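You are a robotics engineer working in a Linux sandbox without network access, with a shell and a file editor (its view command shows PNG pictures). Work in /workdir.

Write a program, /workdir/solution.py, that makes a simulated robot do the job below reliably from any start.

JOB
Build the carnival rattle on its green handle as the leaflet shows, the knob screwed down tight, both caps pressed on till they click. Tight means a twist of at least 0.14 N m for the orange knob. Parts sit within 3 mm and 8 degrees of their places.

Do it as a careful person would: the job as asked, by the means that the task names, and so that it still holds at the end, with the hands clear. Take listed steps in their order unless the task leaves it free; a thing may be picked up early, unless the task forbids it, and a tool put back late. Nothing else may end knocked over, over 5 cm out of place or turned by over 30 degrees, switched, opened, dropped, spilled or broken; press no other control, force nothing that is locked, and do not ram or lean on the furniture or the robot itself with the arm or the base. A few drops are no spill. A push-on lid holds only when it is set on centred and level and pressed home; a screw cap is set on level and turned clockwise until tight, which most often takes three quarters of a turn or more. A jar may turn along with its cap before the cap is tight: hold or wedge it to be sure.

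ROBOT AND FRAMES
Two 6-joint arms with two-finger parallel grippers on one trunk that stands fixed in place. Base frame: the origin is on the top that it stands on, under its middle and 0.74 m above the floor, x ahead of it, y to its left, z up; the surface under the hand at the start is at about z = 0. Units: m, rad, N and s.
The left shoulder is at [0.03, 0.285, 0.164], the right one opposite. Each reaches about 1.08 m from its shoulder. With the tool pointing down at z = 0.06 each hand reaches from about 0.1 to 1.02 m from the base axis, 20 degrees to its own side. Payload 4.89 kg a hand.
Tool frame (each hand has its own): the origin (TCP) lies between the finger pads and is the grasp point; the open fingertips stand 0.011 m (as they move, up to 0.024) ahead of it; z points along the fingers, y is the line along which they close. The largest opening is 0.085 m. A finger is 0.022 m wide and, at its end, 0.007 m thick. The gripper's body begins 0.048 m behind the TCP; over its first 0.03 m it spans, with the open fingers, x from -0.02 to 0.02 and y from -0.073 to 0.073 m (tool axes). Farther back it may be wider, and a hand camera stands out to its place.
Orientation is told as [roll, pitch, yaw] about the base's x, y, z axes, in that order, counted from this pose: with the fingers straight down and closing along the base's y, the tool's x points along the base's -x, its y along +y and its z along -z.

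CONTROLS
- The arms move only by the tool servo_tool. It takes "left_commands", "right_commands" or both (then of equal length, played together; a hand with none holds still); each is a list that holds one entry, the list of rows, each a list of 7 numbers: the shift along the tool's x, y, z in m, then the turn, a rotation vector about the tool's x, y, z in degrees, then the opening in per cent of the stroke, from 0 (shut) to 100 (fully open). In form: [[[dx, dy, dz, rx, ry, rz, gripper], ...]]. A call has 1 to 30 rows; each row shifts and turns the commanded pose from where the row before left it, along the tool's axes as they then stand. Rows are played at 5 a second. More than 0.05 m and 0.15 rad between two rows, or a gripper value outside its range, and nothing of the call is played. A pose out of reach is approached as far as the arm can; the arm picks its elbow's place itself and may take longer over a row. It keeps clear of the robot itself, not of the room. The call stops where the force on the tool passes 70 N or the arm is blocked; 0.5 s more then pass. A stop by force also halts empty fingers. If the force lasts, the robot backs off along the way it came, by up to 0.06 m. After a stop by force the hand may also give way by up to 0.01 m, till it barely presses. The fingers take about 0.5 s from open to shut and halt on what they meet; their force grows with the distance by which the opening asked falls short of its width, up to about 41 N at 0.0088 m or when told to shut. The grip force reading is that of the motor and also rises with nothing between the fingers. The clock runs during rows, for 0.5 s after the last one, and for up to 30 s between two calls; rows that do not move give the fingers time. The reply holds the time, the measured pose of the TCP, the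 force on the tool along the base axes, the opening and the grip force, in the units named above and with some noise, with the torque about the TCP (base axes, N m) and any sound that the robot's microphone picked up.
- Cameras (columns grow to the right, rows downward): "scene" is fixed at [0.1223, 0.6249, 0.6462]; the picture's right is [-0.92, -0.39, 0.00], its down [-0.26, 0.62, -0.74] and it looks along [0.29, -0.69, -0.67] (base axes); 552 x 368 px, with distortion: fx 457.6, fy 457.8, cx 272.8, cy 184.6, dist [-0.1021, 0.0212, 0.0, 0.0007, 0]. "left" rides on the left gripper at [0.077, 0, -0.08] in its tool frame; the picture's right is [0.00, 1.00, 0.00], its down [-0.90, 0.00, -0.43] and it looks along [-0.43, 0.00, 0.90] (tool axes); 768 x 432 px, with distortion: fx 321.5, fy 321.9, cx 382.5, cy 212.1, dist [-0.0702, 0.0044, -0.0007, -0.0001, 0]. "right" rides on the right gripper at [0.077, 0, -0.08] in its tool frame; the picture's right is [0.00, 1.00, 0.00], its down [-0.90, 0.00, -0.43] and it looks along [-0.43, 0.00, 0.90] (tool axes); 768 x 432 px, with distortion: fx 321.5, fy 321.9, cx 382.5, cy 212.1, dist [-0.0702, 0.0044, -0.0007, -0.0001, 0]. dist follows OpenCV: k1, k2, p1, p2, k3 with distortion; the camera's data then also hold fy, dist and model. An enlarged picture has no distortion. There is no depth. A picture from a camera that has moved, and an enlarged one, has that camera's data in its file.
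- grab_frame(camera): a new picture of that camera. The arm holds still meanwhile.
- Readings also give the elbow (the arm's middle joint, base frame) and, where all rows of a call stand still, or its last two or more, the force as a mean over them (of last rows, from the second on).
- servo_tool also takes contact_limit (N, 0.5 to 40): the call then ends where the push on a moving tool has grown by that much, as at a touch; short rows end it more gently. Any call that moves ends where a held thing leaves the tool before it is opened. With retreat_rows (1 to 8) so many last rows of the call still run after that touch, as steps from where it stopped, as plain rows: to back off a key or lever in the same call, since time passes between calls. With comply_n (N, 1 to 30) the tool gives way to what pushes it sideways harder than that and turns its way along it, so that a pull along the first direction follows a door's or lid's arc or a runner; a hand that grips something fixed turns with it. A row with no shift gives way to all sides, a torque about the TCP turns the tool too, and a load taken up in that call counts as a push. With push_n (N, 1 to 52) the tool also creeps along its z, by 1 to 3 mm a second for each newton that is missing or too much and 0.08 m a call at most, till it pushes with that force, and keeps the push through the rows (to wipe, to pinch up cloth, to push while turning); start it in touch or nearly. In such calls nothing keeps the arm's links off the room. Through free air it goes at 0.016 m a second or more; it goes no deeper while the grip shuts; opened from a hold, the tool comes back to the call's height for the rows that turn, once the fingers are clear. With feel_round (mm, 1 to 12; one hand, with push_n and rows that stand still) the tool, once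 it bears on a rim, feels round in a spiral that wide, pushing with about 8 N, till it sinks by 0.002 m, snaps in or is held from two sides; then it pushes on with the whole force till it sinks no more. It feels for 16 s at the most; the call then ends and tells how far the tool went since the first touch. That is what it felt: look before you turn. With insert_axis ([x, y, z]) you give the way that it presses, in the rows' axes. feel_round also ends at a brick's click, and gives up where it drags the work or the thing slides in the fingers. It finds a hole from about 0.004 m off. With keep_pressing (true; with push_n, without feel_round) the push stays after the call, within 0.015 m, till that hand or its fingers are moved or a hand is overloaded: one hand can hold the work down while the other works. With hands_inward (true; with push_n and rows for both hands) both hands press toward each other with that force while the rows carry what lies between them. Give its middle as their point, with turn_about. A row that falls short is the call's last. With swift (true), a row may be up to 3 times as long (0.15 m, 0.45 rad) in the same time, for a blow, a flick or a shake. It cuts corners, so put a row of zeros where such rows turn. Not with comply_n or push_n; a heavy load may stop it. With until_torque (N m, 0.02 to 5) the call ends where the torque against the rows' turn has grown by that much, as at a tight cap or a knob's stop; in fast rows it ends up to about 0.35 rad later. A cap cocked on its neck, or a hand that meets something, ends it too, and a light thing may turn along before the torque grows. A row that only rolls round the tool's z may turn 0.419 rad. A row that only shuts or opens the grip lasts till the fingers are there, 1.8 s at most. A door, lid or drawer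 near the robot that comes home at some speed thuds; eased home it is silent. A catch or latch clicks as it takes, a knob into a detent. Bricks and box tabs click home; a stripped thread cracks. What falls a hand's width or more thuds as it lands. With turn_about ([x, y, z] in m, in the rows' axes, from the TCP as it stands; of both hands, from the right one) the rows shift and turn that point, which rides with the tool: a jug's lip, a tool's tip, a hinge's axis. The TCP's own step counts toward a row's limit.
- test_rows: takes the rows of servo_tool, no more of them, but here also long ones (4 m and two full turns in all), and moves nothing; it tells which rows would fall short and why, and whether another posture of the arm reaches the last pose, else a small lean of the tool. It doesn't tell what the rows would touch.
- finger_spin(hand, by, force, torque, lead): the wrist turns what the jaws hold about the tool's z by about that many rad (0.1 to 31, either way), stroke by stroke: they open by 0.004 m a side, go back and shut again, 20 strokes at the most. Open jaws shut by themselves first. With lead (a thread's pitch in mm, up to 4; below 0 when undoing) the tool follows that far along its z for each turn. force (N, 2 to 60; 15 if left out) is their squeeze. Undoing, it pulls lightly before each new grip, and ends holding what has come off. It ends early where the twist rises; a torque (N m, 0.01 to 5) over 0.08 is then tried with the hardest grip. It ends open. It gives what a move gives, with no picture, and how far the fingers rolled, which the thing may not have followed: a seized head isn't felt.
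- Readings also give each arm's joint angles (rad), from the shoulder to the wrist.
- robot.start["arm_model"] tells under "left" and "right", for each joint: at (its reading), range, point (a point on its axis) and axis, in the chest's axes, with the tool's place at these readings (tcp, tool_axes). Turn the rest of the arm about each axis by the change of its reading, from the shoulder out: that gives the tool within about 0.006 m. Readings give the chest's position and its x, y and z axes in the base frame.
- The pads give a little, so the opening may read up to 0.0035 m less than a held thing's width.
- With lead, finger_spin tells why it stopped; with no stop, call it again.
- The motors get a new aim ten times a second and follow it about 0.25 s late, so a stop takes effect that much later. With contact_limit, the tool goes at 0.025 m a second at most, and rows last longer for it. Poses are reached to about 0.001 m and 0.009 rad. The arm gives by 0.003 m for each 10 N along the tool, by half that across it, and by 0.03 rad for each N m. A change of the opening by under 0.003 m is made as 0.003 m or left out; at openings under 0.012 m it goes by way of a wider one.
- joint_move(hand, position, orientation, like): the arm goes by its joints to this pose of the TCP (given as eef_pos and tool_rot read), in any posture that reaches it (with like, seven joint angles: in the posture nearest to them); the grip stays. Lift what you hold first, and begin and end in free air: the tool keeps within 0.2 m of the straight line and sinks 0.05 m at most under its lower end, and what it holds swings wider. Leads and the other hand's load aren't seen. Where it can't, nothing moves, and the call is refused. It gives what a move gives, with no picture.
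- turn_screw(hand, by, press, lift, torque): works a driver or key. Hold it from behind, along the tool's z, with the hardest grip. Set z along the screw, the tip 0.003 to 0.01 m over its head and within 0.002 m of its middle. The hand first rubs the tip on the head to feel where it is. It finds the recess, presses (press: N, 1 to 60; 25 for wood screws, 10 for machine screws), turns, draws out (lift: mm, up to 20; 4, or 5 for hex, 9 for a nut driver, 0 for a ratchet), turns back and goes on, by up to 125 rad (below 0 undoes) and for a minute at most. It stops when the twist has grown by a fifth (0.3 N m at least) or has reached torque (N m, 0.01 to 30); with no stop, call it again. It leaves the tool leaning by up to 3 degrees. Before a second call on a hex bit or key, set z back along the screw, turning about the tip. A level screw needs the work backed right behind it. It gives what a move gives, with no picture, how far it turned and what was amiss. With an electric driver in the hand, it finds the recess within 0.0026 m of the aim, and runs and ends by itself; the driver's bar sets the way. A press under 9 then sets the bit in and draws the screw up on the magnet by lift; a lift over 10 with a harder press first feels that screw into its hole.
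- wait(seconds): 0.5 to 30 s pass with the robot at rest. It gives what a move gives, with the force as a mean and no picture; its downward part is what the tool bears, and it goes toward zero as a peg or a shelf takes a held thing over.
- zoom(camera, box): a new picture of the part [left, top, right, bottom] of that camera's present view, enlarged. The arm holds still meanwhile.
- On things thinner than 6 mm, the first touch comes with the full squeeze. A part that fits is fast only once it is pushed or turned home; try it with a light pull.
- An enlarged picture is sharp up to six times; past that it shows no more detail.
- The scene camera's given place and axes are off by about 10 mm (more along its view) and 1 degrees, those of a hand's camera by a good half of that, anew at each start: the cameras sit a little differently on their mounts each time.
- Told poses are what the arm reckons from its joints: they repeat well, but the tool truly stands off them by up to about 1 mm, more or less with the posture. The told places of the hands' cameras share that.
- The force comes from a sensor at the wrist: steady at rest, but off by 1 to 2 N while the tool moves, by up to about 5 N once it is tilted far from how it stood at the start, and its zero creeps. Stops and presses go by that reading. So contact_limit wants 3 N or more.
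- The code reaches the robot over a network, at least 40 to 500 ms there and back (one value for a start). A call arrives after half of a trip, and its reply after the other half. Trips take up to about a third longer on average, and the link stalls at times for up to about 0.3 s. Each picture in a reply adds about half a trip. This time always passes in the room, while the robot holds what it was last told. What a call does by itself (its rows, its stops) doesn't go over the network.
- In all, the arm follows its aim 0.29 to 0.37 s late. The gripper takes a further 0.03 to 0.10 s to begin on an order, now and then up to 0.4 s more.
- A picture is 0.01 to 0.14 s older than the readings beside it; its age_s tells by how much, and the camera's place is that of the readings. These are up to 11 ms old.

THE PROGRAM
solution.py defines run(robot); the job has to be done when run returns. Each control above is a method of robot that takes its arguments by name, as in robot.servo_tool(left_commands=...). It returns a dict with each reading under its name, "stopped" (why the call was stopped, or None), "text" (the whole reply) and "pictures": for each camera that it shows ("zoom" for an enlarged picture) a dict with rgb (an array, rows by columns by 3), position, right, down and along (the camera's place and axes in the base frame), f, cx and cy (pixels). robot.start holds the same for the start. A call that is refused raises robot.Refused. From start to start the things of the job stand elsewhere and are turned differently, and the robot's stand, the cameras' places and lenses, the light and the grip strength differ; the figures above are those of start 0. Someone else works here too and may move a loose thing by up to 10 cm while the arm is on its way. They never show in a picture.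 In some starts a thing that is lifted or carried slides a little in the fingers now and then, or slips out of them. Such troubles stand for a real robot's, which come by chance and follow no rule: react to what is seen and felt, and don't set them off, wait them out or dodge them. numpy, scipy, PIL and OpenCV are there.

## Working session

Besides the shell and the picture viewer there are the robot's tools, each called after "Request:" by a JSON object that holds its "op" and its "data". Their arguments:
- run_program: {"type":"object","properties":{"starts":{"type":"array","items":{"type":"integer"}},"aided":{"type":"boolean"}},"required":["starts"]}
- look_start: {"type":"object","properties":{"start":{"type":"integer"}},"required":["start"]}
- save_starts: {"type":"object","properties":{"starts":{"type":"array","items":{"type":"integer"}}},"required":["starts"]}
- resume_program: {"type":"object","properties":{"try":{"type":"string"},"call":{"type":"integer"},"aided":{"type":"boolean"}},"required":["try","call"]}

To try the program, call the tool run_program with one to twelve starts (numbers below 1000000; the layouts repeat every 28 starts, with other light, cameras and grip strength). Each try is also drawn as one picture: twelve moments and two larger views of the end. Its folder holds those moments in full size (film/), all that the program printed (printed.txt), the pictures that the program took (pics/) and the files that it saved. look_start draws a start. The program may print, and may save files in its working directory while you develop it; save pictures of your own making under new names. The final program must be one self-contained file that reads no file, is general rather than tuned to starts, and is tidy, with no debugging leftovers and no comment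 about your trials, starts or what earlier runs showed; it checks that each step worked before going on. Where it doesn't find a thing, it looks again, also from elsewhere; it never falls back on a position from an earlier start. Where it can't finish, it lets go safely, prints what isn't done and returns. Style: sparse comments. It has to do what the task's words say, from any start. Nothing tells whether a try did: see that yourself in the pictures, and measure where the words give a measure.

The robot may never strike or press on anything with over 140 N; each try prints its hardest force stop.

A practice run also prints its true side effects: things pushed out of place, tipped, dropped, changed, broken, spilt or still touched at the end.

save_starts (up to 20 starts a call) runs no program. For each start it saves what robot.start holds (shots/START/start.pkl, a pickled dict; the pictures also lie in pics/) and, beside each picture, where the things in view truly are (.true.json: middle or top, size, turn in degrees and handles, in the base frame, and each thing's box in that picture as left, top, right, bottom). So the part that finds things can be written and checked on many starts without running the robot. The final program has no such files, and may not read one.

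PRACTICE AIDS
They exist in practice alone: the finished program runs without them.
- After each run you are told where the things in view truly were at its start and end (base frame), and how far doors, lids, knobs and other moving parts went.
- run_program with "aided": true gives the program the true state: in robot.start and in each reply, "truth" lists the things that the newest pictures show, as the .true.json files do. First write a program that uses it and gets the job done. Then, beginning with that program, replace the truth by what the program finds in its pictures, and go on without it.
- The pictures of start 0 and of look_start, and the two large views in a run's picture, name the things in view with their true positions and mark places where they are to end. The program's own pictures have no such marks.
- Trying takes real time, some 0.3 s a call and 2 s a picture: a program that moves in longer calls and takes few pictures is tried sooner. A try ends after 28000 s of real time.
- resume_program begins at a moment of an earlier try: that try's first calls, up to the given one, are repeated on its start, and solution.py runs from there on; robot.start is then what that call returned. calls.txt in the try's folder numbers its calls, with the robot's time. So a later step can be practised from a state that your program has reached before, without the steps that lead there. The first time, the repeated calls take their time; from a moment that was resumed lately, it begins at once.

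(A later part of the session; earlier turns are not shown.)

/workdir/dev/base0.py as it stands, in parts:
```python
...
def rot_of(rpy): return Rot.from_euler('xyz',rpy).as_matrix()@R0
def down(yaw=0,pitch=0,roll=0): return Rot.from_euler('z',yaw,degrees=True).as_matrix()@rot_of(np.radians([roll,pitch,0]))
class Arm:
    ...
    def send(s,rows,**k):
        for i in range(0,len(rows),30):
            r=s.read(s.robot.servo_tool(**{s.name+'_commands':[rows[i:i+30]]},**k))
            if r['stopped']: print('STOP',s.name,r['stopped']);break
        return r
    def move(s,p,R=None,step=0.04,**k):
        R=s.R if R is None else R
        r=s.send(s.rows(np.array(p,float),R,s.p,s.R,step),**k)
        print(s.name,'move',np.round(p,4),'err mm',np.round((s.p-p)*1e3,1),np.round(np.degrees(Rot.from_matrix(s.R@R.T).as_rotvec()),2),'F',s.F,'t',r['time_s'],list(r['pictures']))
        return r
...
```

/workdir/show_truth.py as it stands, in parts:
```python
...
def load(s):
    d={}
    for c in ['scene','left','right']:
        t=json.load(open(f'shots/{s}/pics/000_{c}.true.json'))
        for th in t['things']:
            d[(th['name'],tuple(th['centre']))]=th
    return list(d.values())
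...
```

```bash
cd /workdir; cat > dev/an1.py <<'E'
import sys,pickle,numpy as np
sys.path.insert(0,'dev')
from base0 import *
np.set_printoptions(suppress=True,linewidth=200,precision=1,floatmode='fixed',sign=' ')
log=pickle.load(open(sys.argv[1],'rb'))
p=np.array([0.26,0,0.22]);R=down(-90);pp=log[0][3];Rp=rot_of(log[0][4])
for tag,rows,k,pm,rm,t in log:
    p0=p.copy();R_0=R.copy()
    for r in rows:
        p=p+R@np.array(r[:3]);R=R@Rot.from_rotvec(np.radians(r[3:6])).as_matrix()
    Rm=rot_of(rm)
    rv=lambda A:np.degrees(Rot.from_matrix(A).as_rotvec())
    if tag[0]=='r': print(tag.ljust(5),'cmd',rv(R@R_0.T),'got',rv(Rm@Rp.T),'err',rv(Rm@R.T),(pm-p)*1e3)
    else: print(tag.ljust(5),'cmd',(p-p0)*1e3,'got',(pm-pp)*1e3,'err',(pm-p)*1e3,rv(Rm@R.T))
    pp=pm;Rp=Rm
E
python3 dev/an1.py $(ls -d runs/*|tail -1)/log.pkl
```

```text
zero  cmd [ 0.0  0.0  0.0] got [ 0.0  0.0  0.0] err [-1.2  0.4  0.3] [-0.2  0.2  0.2]
zero  cmd [ 0.0  0.0  0.0] got [ 0.0  0.0  0.0] err [-1.2  0.4  0.3] [-0.2  0.3  0.2]
s1.2  cmd [-0.2  0.2 -1.2] got [ 0.0  0.2 -0.9] err [-1.0  0.4  0.6] [-0.2  0.2  0.2]
s1.2  cmd [ 0.2 -0.2  1.2] got [ 0.1 -0.1  1.1] err [-1.1  0.5  0.5] [-0.2  0.3  0.2]
s1.2  cmd [-1.0  0.2 -0.7] got [-1.0 -0.4 -0.2] err [-1.1 -0.1  1.0] [-0.2  0.2  0.2]
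s1.2  cmd [ 1.0 -0.2  0.7] got [ 1.0  0.5  0.2] err [-1.1  0.6  0.5] [-0.2  0.3  0.2]
s1.2  cmd [ 0.6  0.9  0.5] got [ 0.8  0.3  0.9] err [-0.9  0.0  0.9] [-0.2  0.3  0.2]
s1.2  cmd [-0.6 -0.9 -0.5] got [-1.0 -0.3  0.0] err [-1.3  0.6  1.4] [-0.2  0.2  0.2]
s1.2  cmd [-0.5 -1.1 -0.0] got [-0.3 -1.3 -0.1] err [-1.1  0.4  1.3] [-0.2  0.2  0.2]
s1.2  cmd [ 0.5  1.1  0.0] got [ 0.5  1.3  0.0] err [-1.1  0.6  1.3] [-0.2  0.3  0.2]
s1.2  cmd [-0.1 -1.1  0.6] got [ 0.2 -0.8 -0.2] err [-0.8  0.9  0.5] [-0.2  0.3  0.2]
s1.2  cmd [ 0.1  1.1 -0.6] got [-0.3  0.9  0.0] err [-1.2  0.7  1.1] [-0.2  0.2  0.2]
s2    cmd [-1.1 -1.5  0.7] got [-0.5 -1.5  0.0] err [-0.6  0.7  0.4] [-0.2  0.2  0.2]
s2    cmd [ 1.1  1.5 -0.7] got [ 0.5  1.2  0.1] err [-1.2  0.4  1.2] [-0.2  0.3  0.2]
s2    cmd [ 1.8  0.7  0.2] got [ 1.9  0.7  0.0] err [-1.1  0.4  1.0] [-0.2  0.3  0.2]
s2    cmd [-1.8 -0.7 -0.2] got [-1.8 -0.2 -0.2] err [-1.1  0.9  1.0] [-0.2  0.2  0.2]
s2    cmd [-0.9  1.8 -0.5] got [-0.9  1.6 -1.0] err [-1.1  0.7  0.5] [-0.2  0.2  0.2]
s2    cmd [ 0.9 -1.8  0.5] got [ 0.8 -2.2  1.1] err [-1.2  0.3  1.1] [-0.2  0.3  0.2]
s2    cmd [ 0.2  1.5  1.3] got [ 0.5  1.5  0.9] err [-0.9  0.3  0.7] [-0.2  0.3  0.2]
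s2    cmd [-0.2 -1.5 -1.3] got [-0.2 -1.5 -0.9] err [-0.9  0.3  1.1] [-0.2  0.2  0.2]
s2    cmd [-0.9 -1.8 -0.4] got [-0.7 -1.0 -0.3] err [-0.7  1.1  1.2] [-0.2  0.2  0.2]
s2    cmd [ 0.9  1.8  0.4] got [ 0.6  1.2  0.0] err [-1.0  0.5  0.8] [-0.2  0.3  0.2]
s3    cmd [-0.6 -2.9  0.5] got [-0.6 -2.9  0.0] err [-1.0  0.5  0.3] [-0.2  0.2  0.2]
s3    cmd [ 0.6  2.9 -0.5] got [ 0.7  3.0 -0.2] err [-0.9  0.6  0.6] [-0.2  0.3  0.2]
s3    cmd [ 0.9  2.4 -1.6] got [ 0.6  2.5 -1.8] err [-1.2  0.7  0.4] [-0.2  0.3  0.2]
s3    cmd [-0.9 -2.4  1.6] got [-0.6 -2.5  2.1] err [-0.9  0.6  0.9] [-0.2  0.2  0.2]
s3    cmd [-0.4 -1.9 -2.3] got [-0.4 -2.2 -1.8] err [-0.9  0.3  1.4] [-0.2  0.2  0.2]
s3    cmd [ 0.4  1.9  2.3] got [ 0.0  2.4  1.7] err [-1.3  0.8  0.8] [-0.2  0.3  0.2]
s3    cmd [-1.5  1.8 -1.8] got [-0.7  1.6 -1.8] err [-0.5  0.6  0.8] [-0.2  0.2  0.2]
s3    cmd [ 1.5 -1.8  1.8] got [ 0.8 -1.7  1.9] err [-1.2  0.7  0.9] [-0.2  0.3  0.2]
s3    cmd [ 1.5  2.6 -0.5] got [ 1.4  2.2 -1.1] err [-1.3  0.3  0.3] [-0.2  0.3  0.2]
s3    cmd [-1.5 -2.6  0.5] got [-0.8 -2.5  1.1] err [-0.6  0.4  0.9] [-0.2  0.2  0.2]
s5    cmd [ 3.0 -0.6 -4.0] got [ 2.3 -0.4 -4.2] err [-1.3  0.6  0.7] [-0.2  0.3  0.2]
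s5    cmd [-3.0  0.6  4.0] got [-2.4  0.4  3.9] err [-0.7  0.4  0.6] [-0.2  0.2  0.2]
s5    cmd [ 2.9  4.0 -0.8] got [ 2.7  4.5 -1.2] err [-0.9  0.9  0.2] [-0.2  0.3  0.2]
s5    cmd [-2.9 -4.0  0.8] got [-2.8 -4.7  1.2] err [-0.8  0.2  0.6] [-0.2  0.2  0.2]
s5    cmd [-0.0 -4.4 -2.4] got [-0.3 -3.9 -2.3] err [-1.1  0.7  0.7] [-0.2  0.2  0.1]
s5    cmd [ 0.0  4.4  2.4] got [ 0.1  4.1  2.1] err [-1.0  0.4  0.4] [-0.2  0.3  0.2]
s5    cmd [ 1.4 -4.6 -1.5] got [ 1.2 -4.4 -0.7] err [-1.2  0.6  1.2] [-0.2  0.2  0.2]
s5    cmd [-1.4  4.6  1.5] got [-0.8  4.3  0.9] err [-0.6  0.3  0.6] [-0.2  0.3  0.2]
s5    cmd [-3.9  2.3  2.2] got [-4.2  3.0  2.1] err [-0.9  1.0  0.5] [-0.2  0.2  0.2]
s5    cmd [ 3.9 -2.3 -2.2] got [ 3.5 -3.0 -2.1] err [-1.3  0.3  0.6] [-0.2  0.3  0.2]
s10   cmd [-5.5 -2.0 -8.1] got [-5.5 -1.2 -7.6] err [-1.3  1.1  1.1] [-0.1  0.2  0.2]
s10   cmd [ 5.5  2.0  8.1] got [ 5.5  1.2  8.1] err [-1.3  0.3  1.1] [-0.2  0.3  0.2]
s10   cmd [ 5.1 -7.6  4.0] got [ 4.9 -7.2  4.0] err [-1.5  0.7  1.1] [-0.2  0.2  0.2]
s10   cmd [-5.1  7.6 -4.0] got [-4.3  7.2 -4.6] err [-0.7  0.3  0.5] [-0.2  0.2  0.2]
s10   cmd [ 6.1  7.3 -2.9] got [ 5.9  7.5 -2.8] err [-0.9  0.5  0.6] [-0.2  0.3  0.2]
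s10   cmd [-6.1 -7.3  2.9] got [-6.4 -7.0  3.2] err [-1.2  0.8  0.9] [-0.1  0.2  0.2]
s10   cmd [ 0.2 -9.5 -3.0] got [ 0.2 -9.4 -2.7] err [-1.2  0.9  1.2] [-0.1  0.2  0.2]
s10   cmd [-0.2  9.5  3.0] got [-0.1  8.8  2.0] err [-1.1  0.2  0.2] [-0.2  0.3  0.2]
s10   cmd [-2.8  4.6 -8.4] got [-3.1  4.8 -7.5] err [-1.4  0.4  1.1] [-0.2  0.2  0.2]
s10   cmd [ 2.8 -4.6  8.4] got [ 3.1 -4.6  7.7] err [-1.1  0.4  0.4] [-0.2  0.3  0.1]
sz2   cmd [-0.8 -1.5 -1.1] got [-0.6 -1.0 -0.7] err [-0.9  0.9  0.8] [-0.2  0.3  0.2]
sz2   cmd [ 0.8  1.5  1.1] got [ 0.4  1.4  1.1] err [-1.3  0.8  0.8] [-0.2  0.2  0.2]
sz2   cmd [ 2.0  0.0 -0.2] got [ 2.2 -0.3 -0.1] err [-1.1  0.5  0.9] [-0.2  0.2  0.2]
sz2   cmd [-2.0 -0.0  0.2] got [-2.1  0.1 -0.1] err [-1.2  0.6  0.6] [-0.2  0.2  0.2]
sz2   cmd [-0.6 -1.0  1.7] got [-0.3 -1.5  2.0] err [-0.9  0.1  0.9] [-0.2  0.3  0.2]
sz2   cmd [ 0.6  1.0 -1.7] got [ 0.8  1.1 -1.6] err [-0.7  0.2  1.0] [-0.2  0.2  0.2]
sz2   cmd [ 0.8 -1.7 -0.8] got [ 0.7 -1.4 -1.0] err [-0.8  0.5  0.8] [-0.2  0.2  0.2]
sz2   cmd [-0.8  1.7  0.8] got [-1.1  1.9  0.8] err [-1.1  0.7  0.8] [-0.2  0.2  0.2]
sz2   cmd [-0.7  1.1 -1.5] got [-0.4  0.9 -1.2] err [-0.8  0.5  1.1] [-0.2  0.2  0.2]
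sz2   cmd [ 0.7 -1.1  1.5] got [ 0.4 -0.8  0.8] err [-1.1  0.8  0.4] [-0.2  0.3  0.2]
sz5   cmd [ 4.7 -0.9  1.3] got [ 5.1 -1.4  1.2] err [-0.7  0.3  0.3] [-0.2  0.3  0.2]
sz5   cmd [-4.7  0.9 -1.3] got [-5.2  1.2 -0.7] err [-1.2  0.6  0.9] [-0.2  0.2  0.2]
sz5   cmd [ 1.0 -2.8 -4.0] got [ 1.4 -2.8 -4.2] err [-0.8  0.6  0.7] [-0.2  0.2  0.2]
sz5   cmd [-1.0  2.8  4.0] got [-1.1  2.9  4.0] err [-0.9  0.7  0.7] [-0.2  0.3  0.2]
sz5   cmd [-2.0  0.5  4.6] got [-2.1  0.4  4.7] err [-1.0  0.6  0.8] [-0.2  0.2  0.2]
sz5   cmd [ 2.0 -0.5 -4.6] got [ 2.1 -0.7 -5.0] err [-0.9  0.4  0.4] [-0.2  0.3  0.2]
sz5   cmd [ 1.4 -3.9 -2.8] got [ 1.5 -3.6 -2.5] err [-0.8  0.7  0.7] [-0.2  0.2  0.2]
sz5   cmd [-1.4  3.9  2.8] got [-1.6  3.7  2.8] err [-1.0  0.5  0.7] [-0.2  0.3  0.2]
sz5   cmd [-3.9 -0.6 -3.1] got [-3.8 -0.7 -2.7] err [-0.9  0.4  1.1] [-0.2  0.2  0.2]
sz5   cmd [ 3.9  0.6  3.1] got [ 4.0  0.6  2.7] err [-0.8  0.4  0.7] [-0.2  0.3  0.2]
lat   cmd [-0.5  0.4 -2.0] got [-0.4  0.8 -2.1] err [-0.7  0.8  0.6] [-0.2  0.2  0.2]
lat   cmd [ 0.5 -0.4  2.0] got [ 0.3 -0.9  2.2] err [-0.9  0.3  0.8] [-0.2  0.3  0.2]
lat   cmd [ 0.1  0.2 -2.0] got [ 0.1 -0.1 -2.4] err [-0.9 -0.0  0.4] [-0.2  0.2  0.2]
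lat   cmd [-0.1 -0.2  2.0] got [ 0.0  0.0  1.9] err [-0.8  0.2  0.3] [-0.2  0.3  0.2]
lat   cmd [ 0.2 -0.5 -2.0] got [-0.1  0.2 -1.5] err [-1.1  0.9  0.8] [-0.2  0.2  0.2]
lat   cmd [-0.2  0.5  2.0] got [ 0.1 -0.1  1.8] err [-0.8  0.3  0.6] [-0.2  0.3  0.2]
lat   cmd [ 0.3 -0.5 -2.0] got [ 0.1 -0.3 -2.1] err [-1.0  0.5  0.5] [-0.2  0.2  0.2]
lat   cmd [-0.3  0.5  2.0] got [-0.1  0.4  2.2] err [-0.8  0.4  0.7] [-0.2  0.3  0.2]
lat   cmd [ 0.4  0.0 -2.0] got [-0.1 -0.2 -2.2] err [-1.3  0.2  0.5] [-0.2  0.2  0.2]
lat   cmd [-0.4 -0.0  2.0] got [ 0.1 -0.2  2.1] err [-0.8  0.0  0.6] [-0.2  0.3  0.2]
lat   cmd [ 0.3 -0.4 -2.0] got [ 0.2  0.1 -2.0] err [-0.9  0.5  0.6] [-0.2  0.2  0.2]
lat   cmd [-0.3  0.4  2.0] got [-0.4  0.2  2.3] err [-1.0  0.3  0.9] [-0.2  0.3  0.2]
slow  cmd [ 0.0  0.0 -6.0] got [ 0.4  0.0 -6.3] err [-0.6  0.3  0.6] [-0.2  0.3  0.2]
slow  cmd [ 0.0  0.0  6.0] got [-0.2  0.1  6.0] err [-0.8  0.4  0.6] [-0.2  0.3  0.2]
slow  cmd [ 0.0  0.0 -6.0] got [-0.2  0.0 -6.1] err [-1.0  0.4  0.5] [-0.2  0.3  0.2]
slow  cmd [ 0.0  0.0  6.0] got [ 0.3 -0.2  6.0] err [-0.7  0.2  0.5] [-0.2  0.2  0.2]
slow  cmd [ 0.0  0.0 -6.0] got [ 0.1  0.0 -5.6] err [-0.6  0.2  0.9] [-0.2  0.3  0.2]
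slow  cmd [ 0.0  0.0  6.0] got [ 0.0  0.5  5.8] err [-0.6  0.7  0.7] [-0.2  0.3  0.2]
slow  cmd [ 0.0  0.0 -6.0] got [ 0.0 -0.3 -6.4] err [-0.6  0.4  0.3] [-0.2  0.3  0.2]
slow  cmd [ 0.0  0.0  6.0] got [ 0.0 -0.1  6.2] err [-0.6  0.3  0.5] [-0.2  0.3  0.2]
slow  cmd [ 0.0  0.0 -6.0] got [ 0.0  0.1 -5.7] err [-0.6  0.4  0.8] [-0.2  0.3  0.2]
slow  cmd [ 0.0  0.0  6.0] got [-0.2  0.2  5.7] err [-0.8  0.6  0.5] [-0.2  0.3  0.2]
cl    cmd [ 0.0  0.0 -6.0] got [ 0.2 -0.1 -5.9] err [-0.6  0.5  0.6] [-0.2  0.3  0.2]
cl    cmd [ 0.0  0.0  6.0] got [-0.2  0.0  6.1] err [-0.8  0.5  0.7] [-0.2  0.2  0.2]
cl    cmd [ 0.0  0.0 -6.0] got [ 0.0  0.0 -5.9] err [-0.8  0.5  0.8] [-0.2  0.3  0.2]
cl    cmd [ 0.0  0.0  6.0] got [ 0.2  0.0  6.2] err [-0.6  0.5  1.0] [-0.2  0.2  0.2]
cl    cmd [ 0.0  0.0 -6.0] got [-0.1 -0.1 -5.9] err [-0.7  0.4  1.1] [-0.2  0.3  0.2]
cl    cmd [ 0.0  0.0  6.0] got [ 0.2 -0.2  6.2] err [-0.5  0.2  1.3] [-0.2  0.3  0.2]
cl    cmd [ 0.0  0.0 -6.0] got [-0.1  0.2 -6.2] err [-0.6  0.4  1.1] [-0.2  0.3  0.2]
cl    cmd [ 0.0  0.0  6.0] got [ 0.1 -0.3  6.1] err [-0.5  0.1  1.2] [-0.2  0.3  0.2]
r0.3  cmd [ 0.2  0.1 -0.2] got [ 0.5  0.1 -0.5] err [ 0.1  0.3 -0.1] [-0.5 -0.0  1.2]
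r0.3  cmd [-0.2 -0.1  0.2] got [ 0.0  0.0  0.0] err [ 0.3  0.4 -0.3] [-0.5 -0.0  1.2]
r0.3  cmd [ 0.2  0.2 -0.0] got [ 0.0  0.0  0.0] err [ 0.1  0.2 -0.3] [-0.5 -0.0  1.2]
r0.3  cmd [-0.2 -0.2  0.0] got [ 0.0  0.0  0.0] err [ 0.3  0.4 -0.3] [-0.5 -0.0  1.2]
r0.3  cmd [-0.0 -0.3  0.1] got [-0.5 -0.1  0.5] err [-0.2  0.5  0.1] [-0.5  0.1  1.2]
r0.3  cmd [ 0.0  0.3 -0.1] got [ 0.0  0.0  0.0] err [-0.2  0.3  0.2] [-0.5  0.1  1.2]
r0.3  cmd [ 0.0 -0.3  0.1] got [ 0.0  0.0  0.0] err [-0.3  0.6  0.1] [-0.5  0.1  1.2]
r0.3  cmd [-0.0  0.3 -0.1] got [ 0.0  0.0  0.0] err [-0.2  0.3  0.2] [-0.5  0.1  1.2]
r0.7  cmd [-0.5 -0.5 -0.1] got [-0.3 -0.2 -0.5] err [-0.1  0.6 -0.2] [-0.5  0.2  1.1]
r0.7  cmd [ 0.5  0.5  0.1] got [ 0.3  0.2 -0.0] err [-0.2  0.3 -0.3] [-0.5  0.1  1.1]
r0.7  cmd [ 0.7  0.2  0.0] got [ 0.9  0.3  0.1] err [ 0.0  0.4 -0.2] [-0.8  0.9  1.0]
r0.7  cmd [-0.7 -0.2 -0.0] got [-0.5 -0.2  0.1] err [ 0.2  0.4 -0.1] [-0.8  0.9  1.0]
r0.7  cmd [ 0.5  0.3 -0.4] got [ 0.3  0.2 -0.5] err [ 0.1  0.2 -0.2] [-0.7  0.8  1.0]
r0.7  cmd [-0.5 -0.3  0.4] got [-0.3 -0.2  0.5] err [ 0.2  0.4 -0.1] [-0.8  0.9  1.0]
r0.7  cmd [ 0.3 -0.6 -0.1] got [ 0.1 -0.5  0.1] err [-0.0  0.6  0.0] [-0.8  0.9  1.0]
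r0.7  cmd [-0.3  0.6  0.1] got [-0.2  0.5  0.0] err [ 0.1  0.4 -0.1] [-0.9  0.9  0.9]
r1.5  cmd [ 0.8  0.9 -0.8] got [ 0.8  0.9 -1.0] err [ 0.1  0.4 -0.2] [-0.7  0.8  0.9]
r1.5  cmd [-0.8 -0.9  0.8] got [-0.8 -0.9  1.0] err [ 0.1  0.4 -0.1] [-0.8  0.9  0.9]
r1.5  cmd [-0.3  0.2  1.5] got [-0.6  0.3  1.6] err [-0.3  0.4  0.0] [-0.8  1.0  0.9]
r1.5  cmd [ 0.3 -0.2 -1.5] got [ 0.7 -0.4 -1.6] err [ 0.2  0.3 -0.1] [-0.8  1.0  0.9]
r1.5  cmd [-0.9 -0.1 -1.2] got [-0.9 -0.4 -1.0] err [ 0.2  0.0  0.1] [-0.9  1.1  0.8]
r1.5  cmd [ 0.9  0.1  1.2] got [ 0.9  0.4  1.0] err [ 0.2  0.3 -0.1] [-0.8  1.0  0.8]
r1.5  cmd [ 0.1 -0.5  1.4] got [ 0.2 -0.5  1.6] err [ 0.3  0.3  0.1] [-0.8  1.0  0.8]
r1.5  cmd [-0.1  0.5 -1.4] got [-0.2  0.5 -1.5] err [ 0.2  0.3 -0.0] [-0.8  0.9  0.7]
r3    cmd [-0.0 -1.0  2.8] got [-0.3 -0.8  2.7] err [-0.1  0.5 -0.2] [-0.7  1.0  0.6]
r3    cmd [ 0.0  1.0 -2.8] got [ 0.4  0.8 -2.8] err [ 0.2  0.3 -0.1] [-0.9  0.9  0.7]
r3    cmd [-0.3  0.7  2.9] got [-0.2  0.6  2.8] err [ 0.2  0.2 -0.2] [-0.8  0.9  0.6]
r3    cmd [ 0.3 -0.7 -2.9] got [ 0.2 -0.5 -2.7] err [ 0.2  0.4 -0.0] [-0.8  0.9  0.6]
r3    cmd [ 0.6 -2.9  0.4] got [ 0.5 -3.0  0.1] err [ 0.0  0.3 -0.3] [-1.1  1.0  1.5]
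r3    cmd [-0.6  2.9 -0.4] got [-0.8  3.1  0.0] err [-0.2  0.5  0.1] [-0.9  0.7  1.1]
r3    cmd [-0.4 -0.8 -2.9] got [-0.3 -1.0 -2.9] err [-0.0  0.4  0.0] [-0.8  0.7  1.0]
r3    cmd [ 0.4  0.8  2.9] got [ 0.3  0.7  2.7] err [-0.1  0.2 -0.1] [-0.8  0.6  1.1]
```

```bash
cd /workdir; cat > dev/an2.py <<'E'
import sys,pickle,numpy as np
sys.path.insert(0,'dev')
from base0 import *
np.set_printoptions(suppress=True,linewidth=200,precision=3)
log=pickle.load(open(sys.argv[1],'rb'))
P=np.array([l[3] for l in log if l[0][0]!='r'])*1e3
P=P[[i for i in range(len(P)) if i%2==0]]
P-=P.mean(0)
g=np.arange(-2,2.01,0.025);gz=np.arange(0,2.01,0.025)
K=np.stack(np.meshgrid(g,g,gz,indexing='ij'),-1).reshape(-1,3)
K=K[np.linalg.norm(K,axis=1)>0.5]
S=np.concatenate([np.abs(np.exp(2j*np.pi*K[i:i+100000]@P.T).mean(1)) for i in range(0,len(K),100000)])
got=[]
for i in np.argsort(-S)[:3000]:
    if all(np.linalg.norm(K[i]-k)>0.25 for k in got):
        got.append(K[i]);print(K[i],1/np.linalg.norm(K[i]),S[i])
    if len(got)>8:break
print(len(P))
E
python3 dev/an2.py runs/006_start0/log.pkl
```

```text
[0.9  0.45 0.05] 0.9925833339709431 0.6578750636091064
[0.375 1.025 0.075] 0.914061889798071 0.5547368249624045
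[0.125 0.975 0.05 ] 1.0160010160015358 0.5264543280940185
[0.175 1.3   0.125] 0.7589162823962312 0.5066209262413228
[-0.9   -0.625  0.225] 0.8939803125353437 0.5038081144571602
[0.8   1.125 0.65 ] 0.6553855364152381 0.49844904971883436
[0.55  1.325 0.025] 0.6969444979857626 0.49636216460763877
[-0.45  -0.     0.275] 1.896181852559892 0.49204440579554537
[-1.05  -0.2    0.275] 0.9060539786411095 0.49062547470879986
51
```

```bash
cd /workdir; cat dev/base0.py - > solution.py <<'E'
def run(robot):
    L=Arm(robot,'left');Rr=Arm(robot,'right')
    Rr.move([0.36,-0.52,0.33],down(0))
    L.move([0.30,0.15,0.33],down(-90))
    L.move([0.26,0.0,0.22],down(-90))
    log=[]
    rng=np.random.default_rng(0)
    def do(tag,rows,**k):
        rows=[[float(x) for x in r]+[100] for r in rows]
        r=L.send(rows,**k);log.append((tag,rows,k,L.p.copy(),np.array(r['left_tool_rot']),r['time_s']))
    for n,off in enumerate([(3,3,-3),(6,2,-5),(10,5,-10)]):
        off=np.array(off)*1e-3
        for i in range(8):
            d=rng.uniform(-.5e-3,.5e-3,3)
            do(f'a{n}',[[*(off+d),0,0,0],[0]*6,[*-off,0,0,0]])
    for i in range(14): do('x',[[0.00025,0,0,0,0,0]])
    for i in range(14): do('z',[[0,0,0.00025,0,0,0]])
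    for i in range(8): do('p',[[0.00025,0,0,0,0,0]],comply_n=20)
    for i in range(8):
        do('w',[[0.00025,0,0,0,0,0]],contact_limit=10)
    pickle.dump(log,open('log.pkl','wb'))
E
```

```text
(no output)
```

Request:
{"op": "run_program", "data": {"starts": [1,2], "aided": true}}

```text
start 1: the program ran to its end; ended at 88 s after 71 calls; force stops 0; side effects: none; picture: runs/007_start1/film.png
truly, at the start (base frame, m): blue side plate middle [0.418, 0.272, 0.04], turned -90.0 degrees; yellow cog middle [0.352, 0.177, 0.023], turned -134.0 degrees; purple slotted block middle [0.306, 0.312, 0.023], turned 103.0 degrees; thin wooden tongue middle [0.418, 0.08, 0.026], turned -90.0 degrees; red checked side plate middle [0.418, -0.108, 0.022], turned -90.0 degrees; white washer middle [0.348, -0.055, 0.021], turned -90.0 degrees; orange knob middle [0.35, 0.097, 0.02], turned -142.0 degrees; pink cap middle [0.312, -0.014, 0.017], turned 174.0 degrees; pink cap middle [0.344, -0.017, 0.017], turned -61.0 degrees; rattle leaflet middle [0.604, 0.121, 0.133], turned -93.0 degrees; rattle handle middle [0.288, 0.135, 0.082], turned -90.0 degrees; rattle work board middle [0.343, 0.08, 0.05], turned -90.0 degrees
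truly, at the end (base frame, m): blue side plate middle [0.418, 0.272, 0.04], turned -90.0 degrees; yellow cog middle [0.352, 0.177, 0.023], turned -134.0 degrees; purple slotted block middle [0.306, 0.312, 0.023], turned 103.0 degrees; thin wooden tongue middle [0.418, 0.08, 0.026], turned -90.0 degrees; red checked side plate middle [0.418, -0.108, 0.022], turned -90.0 degrees; white washer middle [0.348, -0.055, 0.021], turned -90.0 degrees; orange knob middle [0.35, 0.097, 0.02], turned -142.0 degrees; pink cap middle [0.312, -0.014, 0.017], turned 174.0 degrees; pink cap middle [0.344, -0.017, 0.017], turned -61.0 degrees; rattle handle middle [0.288, 0.135, 0.082], turned -90.0 degrees; rattle work board middle [0.343, 0.08, 0.05], turned -90.0 degrees; folded teal t-shirt middle [0.313, -0.455, 0.031], turned -89.0 degrees; folded teal t-shirt middle [0.323, -0.451, 0.01], turned -91.0 degrees; red tape gun middle [0.187, -0.686, 0.029], turned 10.0 degrees; teal painting t-shirt middle [0.57, -0.414, 0.036], its own corners (two of the hem, then the upper outer ends) [[0.649, -0.41, 0.005], [0.577, -0.418, 0.005], [0.521, -0.316, 0.005], [0.625, -0.491, 0.005]], the middle of its top edge [0.486, -0.391, 0.009], 20% lying open; rattle leaflet middle [0.604, 0.121, 0.133], turned -93.0 degrees
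right move [ 0.36 -0.52  0.33] err mm [-1.  -0.1 -0.5] [ 0.23 -0.11  0.  ] F [-0.2 -0.1 -0.1] t 3.4 []
left move [0.3  0.15 0.33] err mm [-0.5 -0.1 -0.4] [ 0.29  0.11 -0.07] F [-0.3 -0.1 -0.1] t 6.8 []
left move [0.26 0.   0.22] err mm [ 0.9 -0.7  1.3] [-0.   -0.17 -0.01] F [-0.5  0.3  1. ] t 8.6 []

start 2: the program ran to its end; ended at 86 s after 71 calls; force stops 0; side effects: none; picture: runs/007_start2/film.png
truly, at the start (base frame, m): blue side plate middle [0.418, 0.172, 0.04], turned -90.0 degrees; yellow cog middle [0.288, 0.174, 0.023], turned -131.0 degrees; purple slotted block middle [0.479, -0.04, 0.019], turned -90.0 degrees; thin wooden tongue middle [0.418, -0.02, 0.026], turned -90.0 degrees; red checked side plate middle [0.418, -0.208, 0.022], turned -90.0 degrees; white washer middle [0.348, -0.155, 0.021], turned -90.0 degrees; orange knob middle [0.339, -0.083, 0.02], turned 52.0 degrees; pink cap middle [0.35, 0.056, 0.017], turned 154.0 degrees; pink cap middle [0.283, -0.21, 0.017], turned -90.0 degrees; rattle leaflet middle [0.617, 0.07, 0.133], turned -93.0 degrees; rattle handle middle [0.288, 0.035, 0.082], turned -90.0 degrees; rattle work board middle [0.343, -0.02, 0.05], turned -90.0 degrees; teal painting t-shirt middle [0.57, -0.514, 0.036], its own corners (two of the hem, then the upper outer ends) [[0.649, -0.51, 0.005], [0.577, -0.518, 0.005], [0.521, -0.416, 0.005], [0.625, -0.591, 0.005]], the middle of its top edge [0.486, -0.491, 0.009], 20% lying open; shirt basket middle [0.573, -0.505, 0.045], turned 90.0 degrees
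truly, at the end (base frame, m): blue side plate middle [0.418, 0.172, 0.04], turned -90.0 degrees; yellow cog middle [0.288, 0.174, 0.023], turned -131.0 degrees; purple slotted block middle [0.479, -0.04, 0.019], turned -90.0 degrees; thin wooden tongue middle [0.418, -0.02, 0.026], turned -90.0 degrees; red checked side plate middle [0.418, -0.208, 0.022], turned -90.0 degrees; white washer middle [0.348, -0.155, 0.021], turned -90.0 degrees; orange knob middle [0.339, -0.083, 0.02], turned 52.0 degrees; pink cap middle [0.35, 0.056, 0.017], turned 154.0 degrees; pink cap middle [0.283, -0.21, 0.017], turned -90.0 degrees; rattle handle middle [0.288, 0.035, 0.082], turned -90.0 degrees; rattle work board middle [0.343, -0.02, 0.05], turned -90.0 degrees; folded teal t-shirt middle [0.313, -0.555, 0.031], turned -89.0 degrees; folded teal t-shirt middle [0.323, -0.551, 0.01], turned -91.0 degrees; teal painting t-shirt middle [0.57, -0.514, 0.036], its own corners (two of the hem, then the upper outer ends) [[0.649, -0.51, 0.005], [0.577, -0.518, 0.005], [0.521, -0.416, 0.005], [0.625, -0.591, 0.005]], the middle of its top edge [0.486, -0.491, 0.009], 20% lying open; shirt basket middle [0.573, -0.505, 0.045], turned 90.0 degrees; rattle leaflet middle [0.617, 0.07, 0.133], turned -93.0 degrees
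right move [ 0.36 -0.52  0.33] err mm [0.5 0.  0.5] [ 0.17 -0.11  0.  ] F [-0.6  0.7  0.1] t 2.4 []
left move [0.3  0.15 0.33] err mm [0.  0.2 0.2] [ 0.    0.   -0.01] F [0.5 0.  0.1] t 5.8 []
left move [0.26 0.   0.22] err mm [ 0.  -0.3  0.3] [0.29 0.   0.1 ] F [ 0.4  0.3 -0.2] t 7.6 []
```

```bash
cd /workdir; for d in $(ls -d runs/*|tail -2); do python3 dev/an1.py $d/log.pkl | sed 's/cmd.*got//' > /tmp/$(basename $d).txt; done; paste /tmp/00[78]*.txt
```

```text
a0     [ 0.0  0.0  0.0] err [ 0.7 -0.9  1.3] [-0.2 -0.2 -0.0]	a0     [ 0.0  0.0  0.0] err [ 0.5  0.1  0.1] [ 0.1  0.0  0.1]
a0     [ 0.2  0.2 -0.5] err [ 0.6 -0.3  1.3] [-0.2 -0.2 -0.0]	a0     [ 0.1 -0.8  0.2] err [ 0.3 -0.3  0.8] [ 0.1  0.0  0.1]
a0     [ 0.1  0.0 -0.2] err [ 0.5 -0.4  1.1] [-0.2 -0.2 -0.0]	a0     [ 0.4  0.0 -1.0] err [ 0.5 -0.4 -0.2] [ 0.1  0.0  0.1]
a0     [ 1.0 -0.4  0.6] err [ 1.2 -1.2  1.2] [-0.2 -0.2 -0.0]	a0     [ 0.2  0.6  1.4] err [ 0.4 -0.2  0.7] [ 0.1  0.0  0.1]
a0     [-0.7  0.5 -0.4] err [ 0.9 -1.1  1.0] [-0.2 -0.2 -0.0]	a0     [-0.8  0.6 -0.2] err [ 0.0  0.0  0.7] [ 0.1  0.0  0.1]
a0     [ 0.3  0.4  0.0] err [ 0.9 -0.3  1.1] [-0.2 -0.2 -0.0]	a0     [ 0.6 -0.7 -0.7] err [ 0.3 -0.3  0.1] [ 0.1  0.0  0.1]
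a0     [-0.3  0.0  0.9] err [ 0.7 -0.1  1.5] [-0.2 -0.2 -0.0]	a0     [-0.4  0.3  0.7] err [-0.0  0.2  0.3] [ 0.1  0.0  0.1]
a0     [ 0.5 -1.0 -0.2] err [ 1.0 -0.8  1.4] [-0.2 -0.2 -0.0]	a0     [ 0.3 -1.1  0.0] err [ 0.1 -0.6  0.4] [ 0.1  0.0  0.1]
a1     [-0.1 -0.2 -0.5] err [ 1.0 -1.1  1.4] [-0.2 -0.2 -0.0]	a1     [-0.4  0.2 -0.1] err [-0.2 -0.5  0.8] [ 0.1  0.0  0.1]
a1     [ 0.1  0.9 -0.3] err [ 0.9 -0.6  1.3] [-0.2 -0.2 -0.0]	a1     [ 0.3  0.8 -0.6] err [-0.1 -0.1  0.4] [ 0.1  0.0  0.1]
a1     [-0.1  0.1  0.0] err [ 0.9 -0.7  0.9] [-0.2 -0.2 -0.0]	a1     [ 0.2  0.5  0.4] err [ 0.2  0.2  0.4] [ 0.1  0.0  0.1]
a1     [-0.1  0.2  1.2] err [ 0.8 -0.8  1.9] [-0.2 -0.2 -0.0]	a1     [-0.1 -0.5  0.0] err [ 0.1 -0.6  0.2] [ 0.1  0.0  0.1]
a1     [ 0.5  0.6 -1.2] err [ 0.9 -0.1  1.2] [-0.2 -0.2 -0.0]	a1     [ 0.2  0.7 -0.1] err [-0.1  0.2  0.6] [ 0.1  0.0  0.1]
a1     [ 0.1 -0.5  0.4] err [ 0.9 -0.5  1.4] [-0.2 -0.2 -0.0]	a1     [ 0.2 -0.5  0.0] err [ 0.0 -0.2  0.4] [ 0.1  0.0  0.1]
a1     [-0.1 -0.2 -0.1] err [ 1.0 -0.8  1.2] [-0.2 -0.2 -0.0]	a1     [-0.1  0.5 -0.3] err [ 0.1  0.2 -0.0] [ 0.1  0.1  0.1]
a1     [-0.4  0.5  0.2] err [ 0.9 -0.7  1.5] [-0.2 -0.2 -0.0]	a1     [-0.4 -0.2  0.0] err [-0.0 -0.4  0.1] [ 0.1  0.0  0.1]
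a2     [ 0.3 -0.1 -0.6] err [ 0.8 -0.4  1.2] [-0.1 -0.2 -0.0]	a2     [ 0.3  0.4 -0.2] err [-0.1  0.4  0.2] [ 0.1  0.0  0.1]
a2     [ 0.1 -0.1  0.9] err [ 0.6 -0.2  1.7] [-0.1 -0.2 -0.0]	a2     [ 0.3 -0.6  1.0] err [-0.1  0.1  0.8] [ 0.1  0.0  0.1]
a2     [ 0.2 -0.1 -0.2] err [ 1.1 -0.1  1.4] [-0.2 -0.2 -0.0]	a2     [ 0.0 -0.6 -0.3] err [ 0.2 -0.3  0.4] [ 0.1  0.0  0.1]
a2     [-0.6  0.0  0.7] err [ 0.8 -0.4  1.7] [-0.2 -0.2 -0.0]	a2     [-0.5  0.9  0.5] err [-0.0  0.3  0.5] [ 0.1  0.0  0.1]
a2     [-0.5  0.2  0.0] err [ 0.6 -0.1  1.2] [-0.2 -0.2 -0.0]	a2     [-0.5 -0.5  0.4] err [-0.2 -0.1  0.4] [ 0.1  0.0  0.1]
a2     [ 0.3 -0.4  0.4] err [ 1.1 -0.6  1.8] [-0.1 -0.2 -0.0]	a2     [ 0.0  0.2 -0.5] err [-0.0 -0.0  0.1] [ 0.1  0.1  0.1]
a2     [ 0.1  0.0 -0.2] err [ 0.7 -0.3  1.5] [-0.1 -0.2 -0.0]	a2     [ 0.5 -0.1  0.2] err [ 0.0  0.2  0.2] [ 0.1  0.0  0.1]
a2     [ 0.0 -0.3 -0.2] err [ 0.6 -0.2  1.7] [-0.2 -0.2 -0.0]	a2     [ 0.0 -0.8 -0.4] err [-0.1 -0.2  0.2] [ 0.1  0.0  0.1]
x      [ 0.0 -0.5 -0.4] err [ 0.6 -1.0  1.3] [-0.2 -0.2 -0.0]	x      [ 0.0  0.2  0.1] err [-0.1 -0.3  0.3] [ 0.0  0.0  0.1]
x      [ 0.0  0.0  0.0] err [ 0.6 -1.2  1.3] [-0.2 -0.2 -0.0]	x      [ 0.0  0.0  0.0] err [-0.1 -0.5  0.3] [ 0.0  0.0  0.1]
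x      [ 0.2  0.7 -0.2] err [ 0.8 -0.8  1.1] [-0.2 -0.2 -0.0]	x      [ 0.0  0.0  0.0] err [-0.1 -0.8  0.3] [ 0.0  0.0  0.1]
x      [ 0.0 -0.1 -0.1] err [ 0.8 -1.1  1.0] [-0.2 -0.2 -0.0]	x      [ 0.0  0.0  0.0] err [-0.1 -1.0  0.3] [ 0.0  0.0  0.1]
x      [ 0.0  0.0  0.0] err [ 0.8 -1.4  1.0] [-0.2 -0.2 -0.0]	x      [-0.5  0.8  0.1] err [-0.6 -0.5  0.4] [ 0.0  0.0  0.1]
x      [ 0.0  0.0  0.0] err [ 0.8 -1.6  1.0] [-0.2 -0.2 -0.0]	x      [ 0.0  0.0 -0.1] err [-0.6 -0.7  0.3] [ 0.0  0.0  0.1]
x      [ 0.0  0.0  0.0] err [ 0.8 -1.9  1.0] [-0.2 -0.2 -0.0]	x      [ 1.0  0.5 -0.2] err [ 0.4 -0.5  0.1] [-0.0  0.1  0.1]
x      [ 0.1  1.6  0.1] err [ 0.9 -0.5  1.1] [-0.2 -0.2 -0.0]	x      [-0.1  0.0  0.0] err [ 0.3 -0.7  0.1] [ 0.0  0.0  0.1]
x      [ 0.0  0.0  0.0] err [ 0.9 -0.8  1.1] [-0.2 -0.2 -0.0]	x      [ 0.0  0.0  0.0] err [ 0.3 -1.0  0.1] [ 0.0  0.0  0.1]
x      [ 0.0  0.0  0.0] err [ 0.9 -1.0  1.1] [-0.2 -0.2 -0.0]	x      [-0.4  0.9  0.1] err [-0.1 -0.3  0.2] [ 0.0  0.0  0.1]
x      [ 0.0  0.0  0.0] err [ 0.9 -1.3  1.1] [-0.2 -0.2 -0.0]	x      [ 0.0  0.0  0.0] err [-0.1 -0.6  0.2] [ 0.0  0.0  0.1]
x      [ 0.0  0.0  0.0] err [ 0.9 -1.5  1.1] [-0.2 -0.2 -0.0]	x      [ 0.0  0.0  0.0] err [-0.1 -0.8  0.2] [ 0.0  0.0  0.1]
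x      [ 0.0  0.0  0.0] err [ 0.9 -1.8  1.1] [-0.2 -0.2 -0.0]	x      [ 0.0  0.0  0.0] err [-0.1 -1.1  0.2] [ 0.0  0.0  0.1]
x      [-0.5  0.7  0.1] err [ 0.4 -1.3  1.2] [-0.2 -0.2 -0.0]	x      [ 0.0  0.0  0.0] err [-0.1 -1.3  0.2] [ 0.0  0.0  0.1]
z      [ 0.0  0.0  0.0] err [ 0.4 -1.3  1.5] [-0.2 -0.2 -0.0]	z      [ 0.0  0.0  0.0] err [-0.1 -1.3  0.5] [ 0.0  0.0  0.1]
z      [ 0.0  0.0  0.0] err [ 0.4 -1.3  1.7] [-0.2 -0.2 -0.0]	z      [ 0.0  0.0  0.0] err [-0.1 -1.3  0.7] [ 0.0  0.0  0.1]
z      [ 0.0  0.0  0.0] err [ 0.4 -1.3  2.0] [-0.2 -0.2 -0.0]	z      [ 0.0  0.0  0.0] err [-0.1 -1.3  1.0] [ 0.0  0.0  0.1]
z      [ 0.0  0.0  0.0] err [ 0.4 -1.3  2.2] [-0.2 -0.2 -0.0]	z      [-0.5  1.0 -0.9] err [-0.6 -0.3  0.3] [ 0.0  0.0  0.1]
z      [-0.2 -0.1 -1.3] err [ 0.2 -1.4  1.2] [-0.2 -0.2 -0.0]	z      [ 0.0  0.0  0.1] err [-0.6 -0.3  0.7] [ 0.0  0.0  0.1]
z      [ 0.0  0.0  0.1] err [ 0.2 -1.4  1.5] [-0.2 -0.2 -0.0]	z      [ 0.0  0.0  0.0] err [-0.6 -0.3  0.9] [ 0.0  0.0  0.1]
z      [ 0.0  0.0 -0.1] err [ 0.2 -1.4  1.7] [-0.2 -0.2 -0.0]	z      [ 0.0  0.0  0.0] err [-0.6 -0.3  1.2] [ 0.0  0.0  0.1]
z      [ 0.0  0.0  0.0] err [ 0.2 -1.4  1.9] [-0.2 -0.2 -0.0]	z      [ 0.0  0.0  0.0] err [-0.6 -0.3  1.4] [ 0.0  0.0  0.1]
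z      [ 0.0  0.0  0.1] err [ 0.2 -1.4  2.3] [-0.2 -0.2 -0.0]	z      [ 0.5 -0.9 -1.3] err [-0.1 -1.2  0.4] [ 0.0  0.0  0.1]
z      [ 0.0  0.0 -0.6] err [ 0.2 -1.4  1.9] [-0.2 -0.2 -0.0]	z      [ 0.0  0.1  0.0] err [-0.1 -1.1  0.6] [ 0.0  0.0  0.1]
z      [ 0.1  0.0 -0.5] err [ 0.3 -1.4  1.7] [-0.2 -0.2 -0.0]	z      [ 0.0  0.0  0.0] err [-0.1 -1.1  0.9] [ 0.0  0.0  0.1]
z      [ 0.0  0.0  0.0] err [ 0.3 -1.4  1.9] [-0.2 -0.2 -0.0]	z      [ 0.0  0.0  0.0] err [-0.1 -1.1  1.1] [ 0.0  0.0  0.1]
z      [ 0.0  0.0  0.0] err [ 0.3 -1.4  2.2] [-0.2 -0.2 -0.0]	z      [ 0.0  0.0  0.0] err [-0.1 -1.1  1.4] [ 0.0  0.0  0.1]
z      [ 0.0  0.0  0.0] err [ 0.3 -1.4  2.4] [-0.2 -0.2 -0.0]	z      [ 0.0  0.0  0.0] err [-0.1 -1.1  1.6] [ 0.0  0.0  0.1]
p      [ 0.0  0.0  0.0] err [ 0.3 -1.7  2.4] [-0.2 -0.2 -0.0]	p      [-0.4  0.8 -1.2] err [-0.5 -0.6  0.4] [ 0.0  0.0  0.1]
p      [ 0.0  0.0  0.0] err [ 0.3 -1.9  2.4] [-0.2 -0.2 -0.0]	p      [ 0.0  0.0  0.0] err [-0.5 -0.8  0.4] [ 0.0  0.0  0.1]
p      [ 0.6  0.8 -0.1] err [ 0.9 -1.4  2.3] [-0.2 -0.2 -0.0]	p      [ 0.0  0.0  0.0] err [-0.5 -1.1  0.4] [ 0.0  0.0  0.1]
p      [ 0.0  0.0  0.0] err [ 0.9 -1.6  2.3] [-0.2 -0.2 -0.0]	p      [ 0.0  0.0  0.0] err [-0.5 -1.3  0.4] [ 0.0  0.0  0.1]
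p      [ 0.0  0.0  0.0] err [ 0.9 -1.9  2.3] [-0.2 -0.2 -0.0]	p      [ 0.0  0.0  0.0] err [-0.5 -1.6  0.4] [ 0.0  0.0  0.1]
p      [-0.4  0.7  0.1] err [ 0.5 -1.4  2.4] [-0.2 -0.2 -0.0]	p      [ 0.6  1.3  0.2] err [ 0.1 -0.5  0.6] [ 0.0  0.0  0.1]
p      [ 0.0 -0.1 -0.1] err [ 0.5 -1.8  2.3] [-0.2 -0.2 -0.0]	p      [ 0.0  0.0 -0.1] err [ 0.1 -0.8  0.5] [ 0.0  0.0  0.1]
p      [ 0.0  0.0  0.1] err [ 0.5 -2.0  2.4] [-0.2 -0.2 -0.0]	p      [ 0.0  0.0  0.1] err [ 0.1 -1.0  0.6] [ 0.0  0.0  0.1]
w      [ 0.0  0.0 -0.1] err [ 0.5 -2.3  2.3] [-0.2 -0.2 -0.0]	w      [ 0.0  0.0  0.0] err [ 0.1 -1.3  0.6] [ 0.0  0.0  0.1]
w      [ 0.0  0.0  0.0] err [ 0.5 -2.5  2.3] [-0.2 -0.2 -0.0]	w      [ 0.0  0.0 -0.1] err [ 0.1 -1.5  0.5] [ 0.0  0.0  0.1]
w      [ 0.9  0.8 -0.1] err [ 1.4 -2.0  2.2] [-0.2 -0.2 -0.0]	w      [ 0.0  0.0  0.1] err [ 0.1 -1.8  0.6] [ 0.0  0.0  0.1]
w      [-0.8  0.6  0.2] err [ 0.6 -1.6  2.4] [-0.2 -0.2 -0.0]	w      [-0.5  0.9  0.1] err [-0.4 -1.1  0.7] [ 0.0  0.0  0.1]
w      [ 0.0  0.0  0.0] err [ 0.6 -1.9  2.4] [-0.2 -0.2 -0.0]	w      [ 0.0  0.0 -0.1] err [-0.4 -1.4  0.6] [ 0.0  0.0  0.1]
w      [ 0.0  0.0  0.0] err [ 0.6 -2.1  2.4] [-0.2 -0.2 -0.0]	w      [ 0.0  0.0  0.0] err [-0.4 -1.6  0.6] [ 0.0  0.0  0.1]
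w      [ 0.0  0.0  0.0] err [ 0.6 -2.4  2.4] [-0.2 -0.2 -0.0]	w      [ 0.0  0.0  0.0] err [-0.4 -1.9  0.6] [ 0.0  0.0  0.1]
w      [ 0.0  0.0  0.0] err [ 0.6 -2.6  2.4] [-0.2 -0.2 -0.0]	w      [ 0.0  0.0  0.0] err [-0.4 -2.1  0.6] [ 0.0  0.0  0.1]
```

```bash
cd /workdir; cat > dev/motion0.py <<'E'
import numpy as np, cv2, pickle
from scipy.spatial.transform import Rotation as Rot
DOWN=np.diag([-1.,1.,-1.])
def rotv(v): return Rot.from_rotvec(v).as_matrix()
def rotz(a): return rotv([0,0,a])
def logr(R): return Rot.from_matrix(R).as_rotvec()
def tool(yaw=0,tilt=(0,0)): return rotv([np.radians(tilt[0]),np.radians(tilt[1]),0])@rotz(np.radians(yaw))@DOWN
LOG=[]
class Arm:
    def __init__(s,robot,name):
        s.robot=robot;s.name=name;s.grip=100.
        s.read(robot.start);s.cp=s.p.copy();s.cR=s.R.copy()
        s.lens=robot.start['pictures'][name]
        s.mR=s.R.T@np.stack([s.lens[k] for k in('right','down','along')],1);s.mp=s.R.T@(s.lens['position']-s.p)
    def read(s,r):
        s.last=r
        s.p=np.array(r[s.name+'_eef_pos']);s.R=Rot.from_euler('xyz',r[s.name+'_tool_rot']).as_matrix()@DOWN
        s.F=np.array(r[s.name+'_wrist_force']);s.w=r[s.name+'_grip_width']
        return r
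    def rows(s,way,step=0.045):
        p0,R0=s.cp,s.cR;out=[]
        for p,R in way:
            rv=logr(R0.T@R);n=max(1,int(np.ceil(max(np.linalg.norm(p-p0)/step,np.linalg.norm(rv)/0.14))))
            for i in range(n):
                out.append([float(x) for x in[*(R0.T@((p-p0)/n)),*np.degrees(rv/n),s.grip]]);R0=R0@rotv(rv/n)
            p0=p
        return out
    def go(s,*way,**k):
        way=[(np.array(p,float),R) for p,R in way]
        rows=s.rows(way)+[[0,0,0,0,0,0,s.grip]]
        for i in range(0,len(rows),30):
            r=s.read(s.robot.servo_tool(**{s.name+'_commands':[rows[i:i+30]]},**k))
            if r['stopped']: print('STOP',s.name,r['stopped']);break
        p,R=way[-1];e=np.linalg.norm(s.p-p)
        if r['stopped'] or e>0.003: s.cp,s.cR=s.p.copy(),s.R.copy();print('SHORT',s.name,p,s.p,r['text'].split('chest')[0][-300:])
        else: s.cp=(p+s.p)/2;s.cR=R@rotv(logr(R.T@s.R)/2)
        return r
    def test(s,*way):
        p0,R0=s.cp,s.cR;out=[]
        for p,R in way:
            p=np.array(p,float);out.append([float(x) for x in[*(R0.T@(p-p0)),*np.degrees(logr(R0.T@R)),s.grip]]);p0,R0=p,R
        return s.robot.test_rows(**{s.name+'_commands':[out]})['text']
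    def pix(s,P):
        d=(np.atleast_2d(P)-s.p-s.R@s.mp)@(s.R@s.mR);x,y=d[:,0]/d[:,2],d[:,1]/d[:,2]
        k1,k2=s.lens['dist'][:2];r2=x*x+y*y;g=1+k1*r2+k2*r2*r2
        return np.stack([s.lens['f']*x*g+s.lens['cx'],s.lens['fy']*y*g+s.lens['cy']],1)
    def keep(s,pic,tag):
        LOG.append(dict(pic={k:v for k,v in pic.items()},arm=s.name,p=s.p,R=s.R,w=s.w,tag=tag));return pic
    def grab(s,tag): return s.keep(s.robot.grab_frame(camera=s.name)['pictures'][s.name],tag)
    def zoom(s,c,half,tag):
        uv=s.pix(np.array(c)+np.array(half)*np.array([[a,b,d] for a in(-1,1) for b in(-1,1) for d in(-1,1)]))
        lo=np.maximum(uv.min(0),0);hi=np.minimum(uv.max(0),[767,431])
        box=[int(x) for x in(*lo,*hi)]
        pic=s.robot.zoom(camera=s.name,box=box)['pictures']['zoom']
        if tag=='cal':print(box,pic['rgb'].shape,pic['f'],pic['cx'],pic['cy'])
        return s.keep(pic,tag)
E
cat dev/motion0.py - > solution.py <<'E'
def run(robot):
    L=Arm(robot,'left');Rr=Arm(robot,'right')
    T={}
    for t in robot.start['truth']: T.setdefault(t['name'],[]).append(t)
    H=np.array(T['thin wooden tongue'][0]['centre'])*[1,1,0]+[-0.13,0.055,0]
    print('H',H,L.mp,L.mR,Rr.mp,Rr.mR)
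    park=lambda a,s:a.go(([0.42,s*0.68,0.38],tool()))
    park(Rr,-1);park(L,1)
    for a,s in((L,1),(Rr,-1)):
        a.go(([0.36,s*0.12,0.32],tool(0,(0,20))));a.grab('survey')
        M=H+[0,-0.06,0]
        a.go((M+[0.03,0,0.24],tool()))
        for nm,P in(('handle',H+[0,0,0.125]),('pins',H+[0,-0.12,0.125])):
            print(a.name,nm,[(y,'ok' if 'every' in a.test((P+[0,0,0.1],tool(y/2)),(P+[0,0,0.1],tool(y)),(P,tool(y))) else 'NO') for y in(-180,-135,-90,-45,0,45,90,135,180)])
        for off,yaw,tilt in[((0.0,0,0.21),90*s,(0,0)),((0.03,0,0.21),0,(0,0)),((0.0,0,0.21),-90*s,(0,0)),((0.04,0,0.2),-45*s,(0,25)),((0.04,0.03*s,0.26),0,(-20*s,10))]:
            a.go((M+off,tool(yaw,tilt)));a.zoom(M+[0,0,0.06],(0.035,0.095,0.05),'cal')
        a.go((M+[0.03,0,0.24],tool()))
        names=['blue side plate','purple slotted block','yellow cog'] if s>0 else ['thin wooden tongue','pink cap','orange knob','white washer','red checked side plate']
        for n in names:
            for t in T.get(n,[])[:1]:
                c=np.array(t['centre']);h=np.array(t['size'])/2
                h=h[[1,0,2]] if h[0]>0.05 else h*[1.3,1.3,1]
                a.go(([c[0]+0.04,c[1],0.19],tool(0,(0,10))));a.zoom(c,h+0.012,n)
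        a.go(([0.38,s*0.25,0.33],tool()));park(a,s)
    pickle.dump(dict(log=LOG,T=T,H=H),open('log.pkl','wb'))
E
```

```text
(no output)
```

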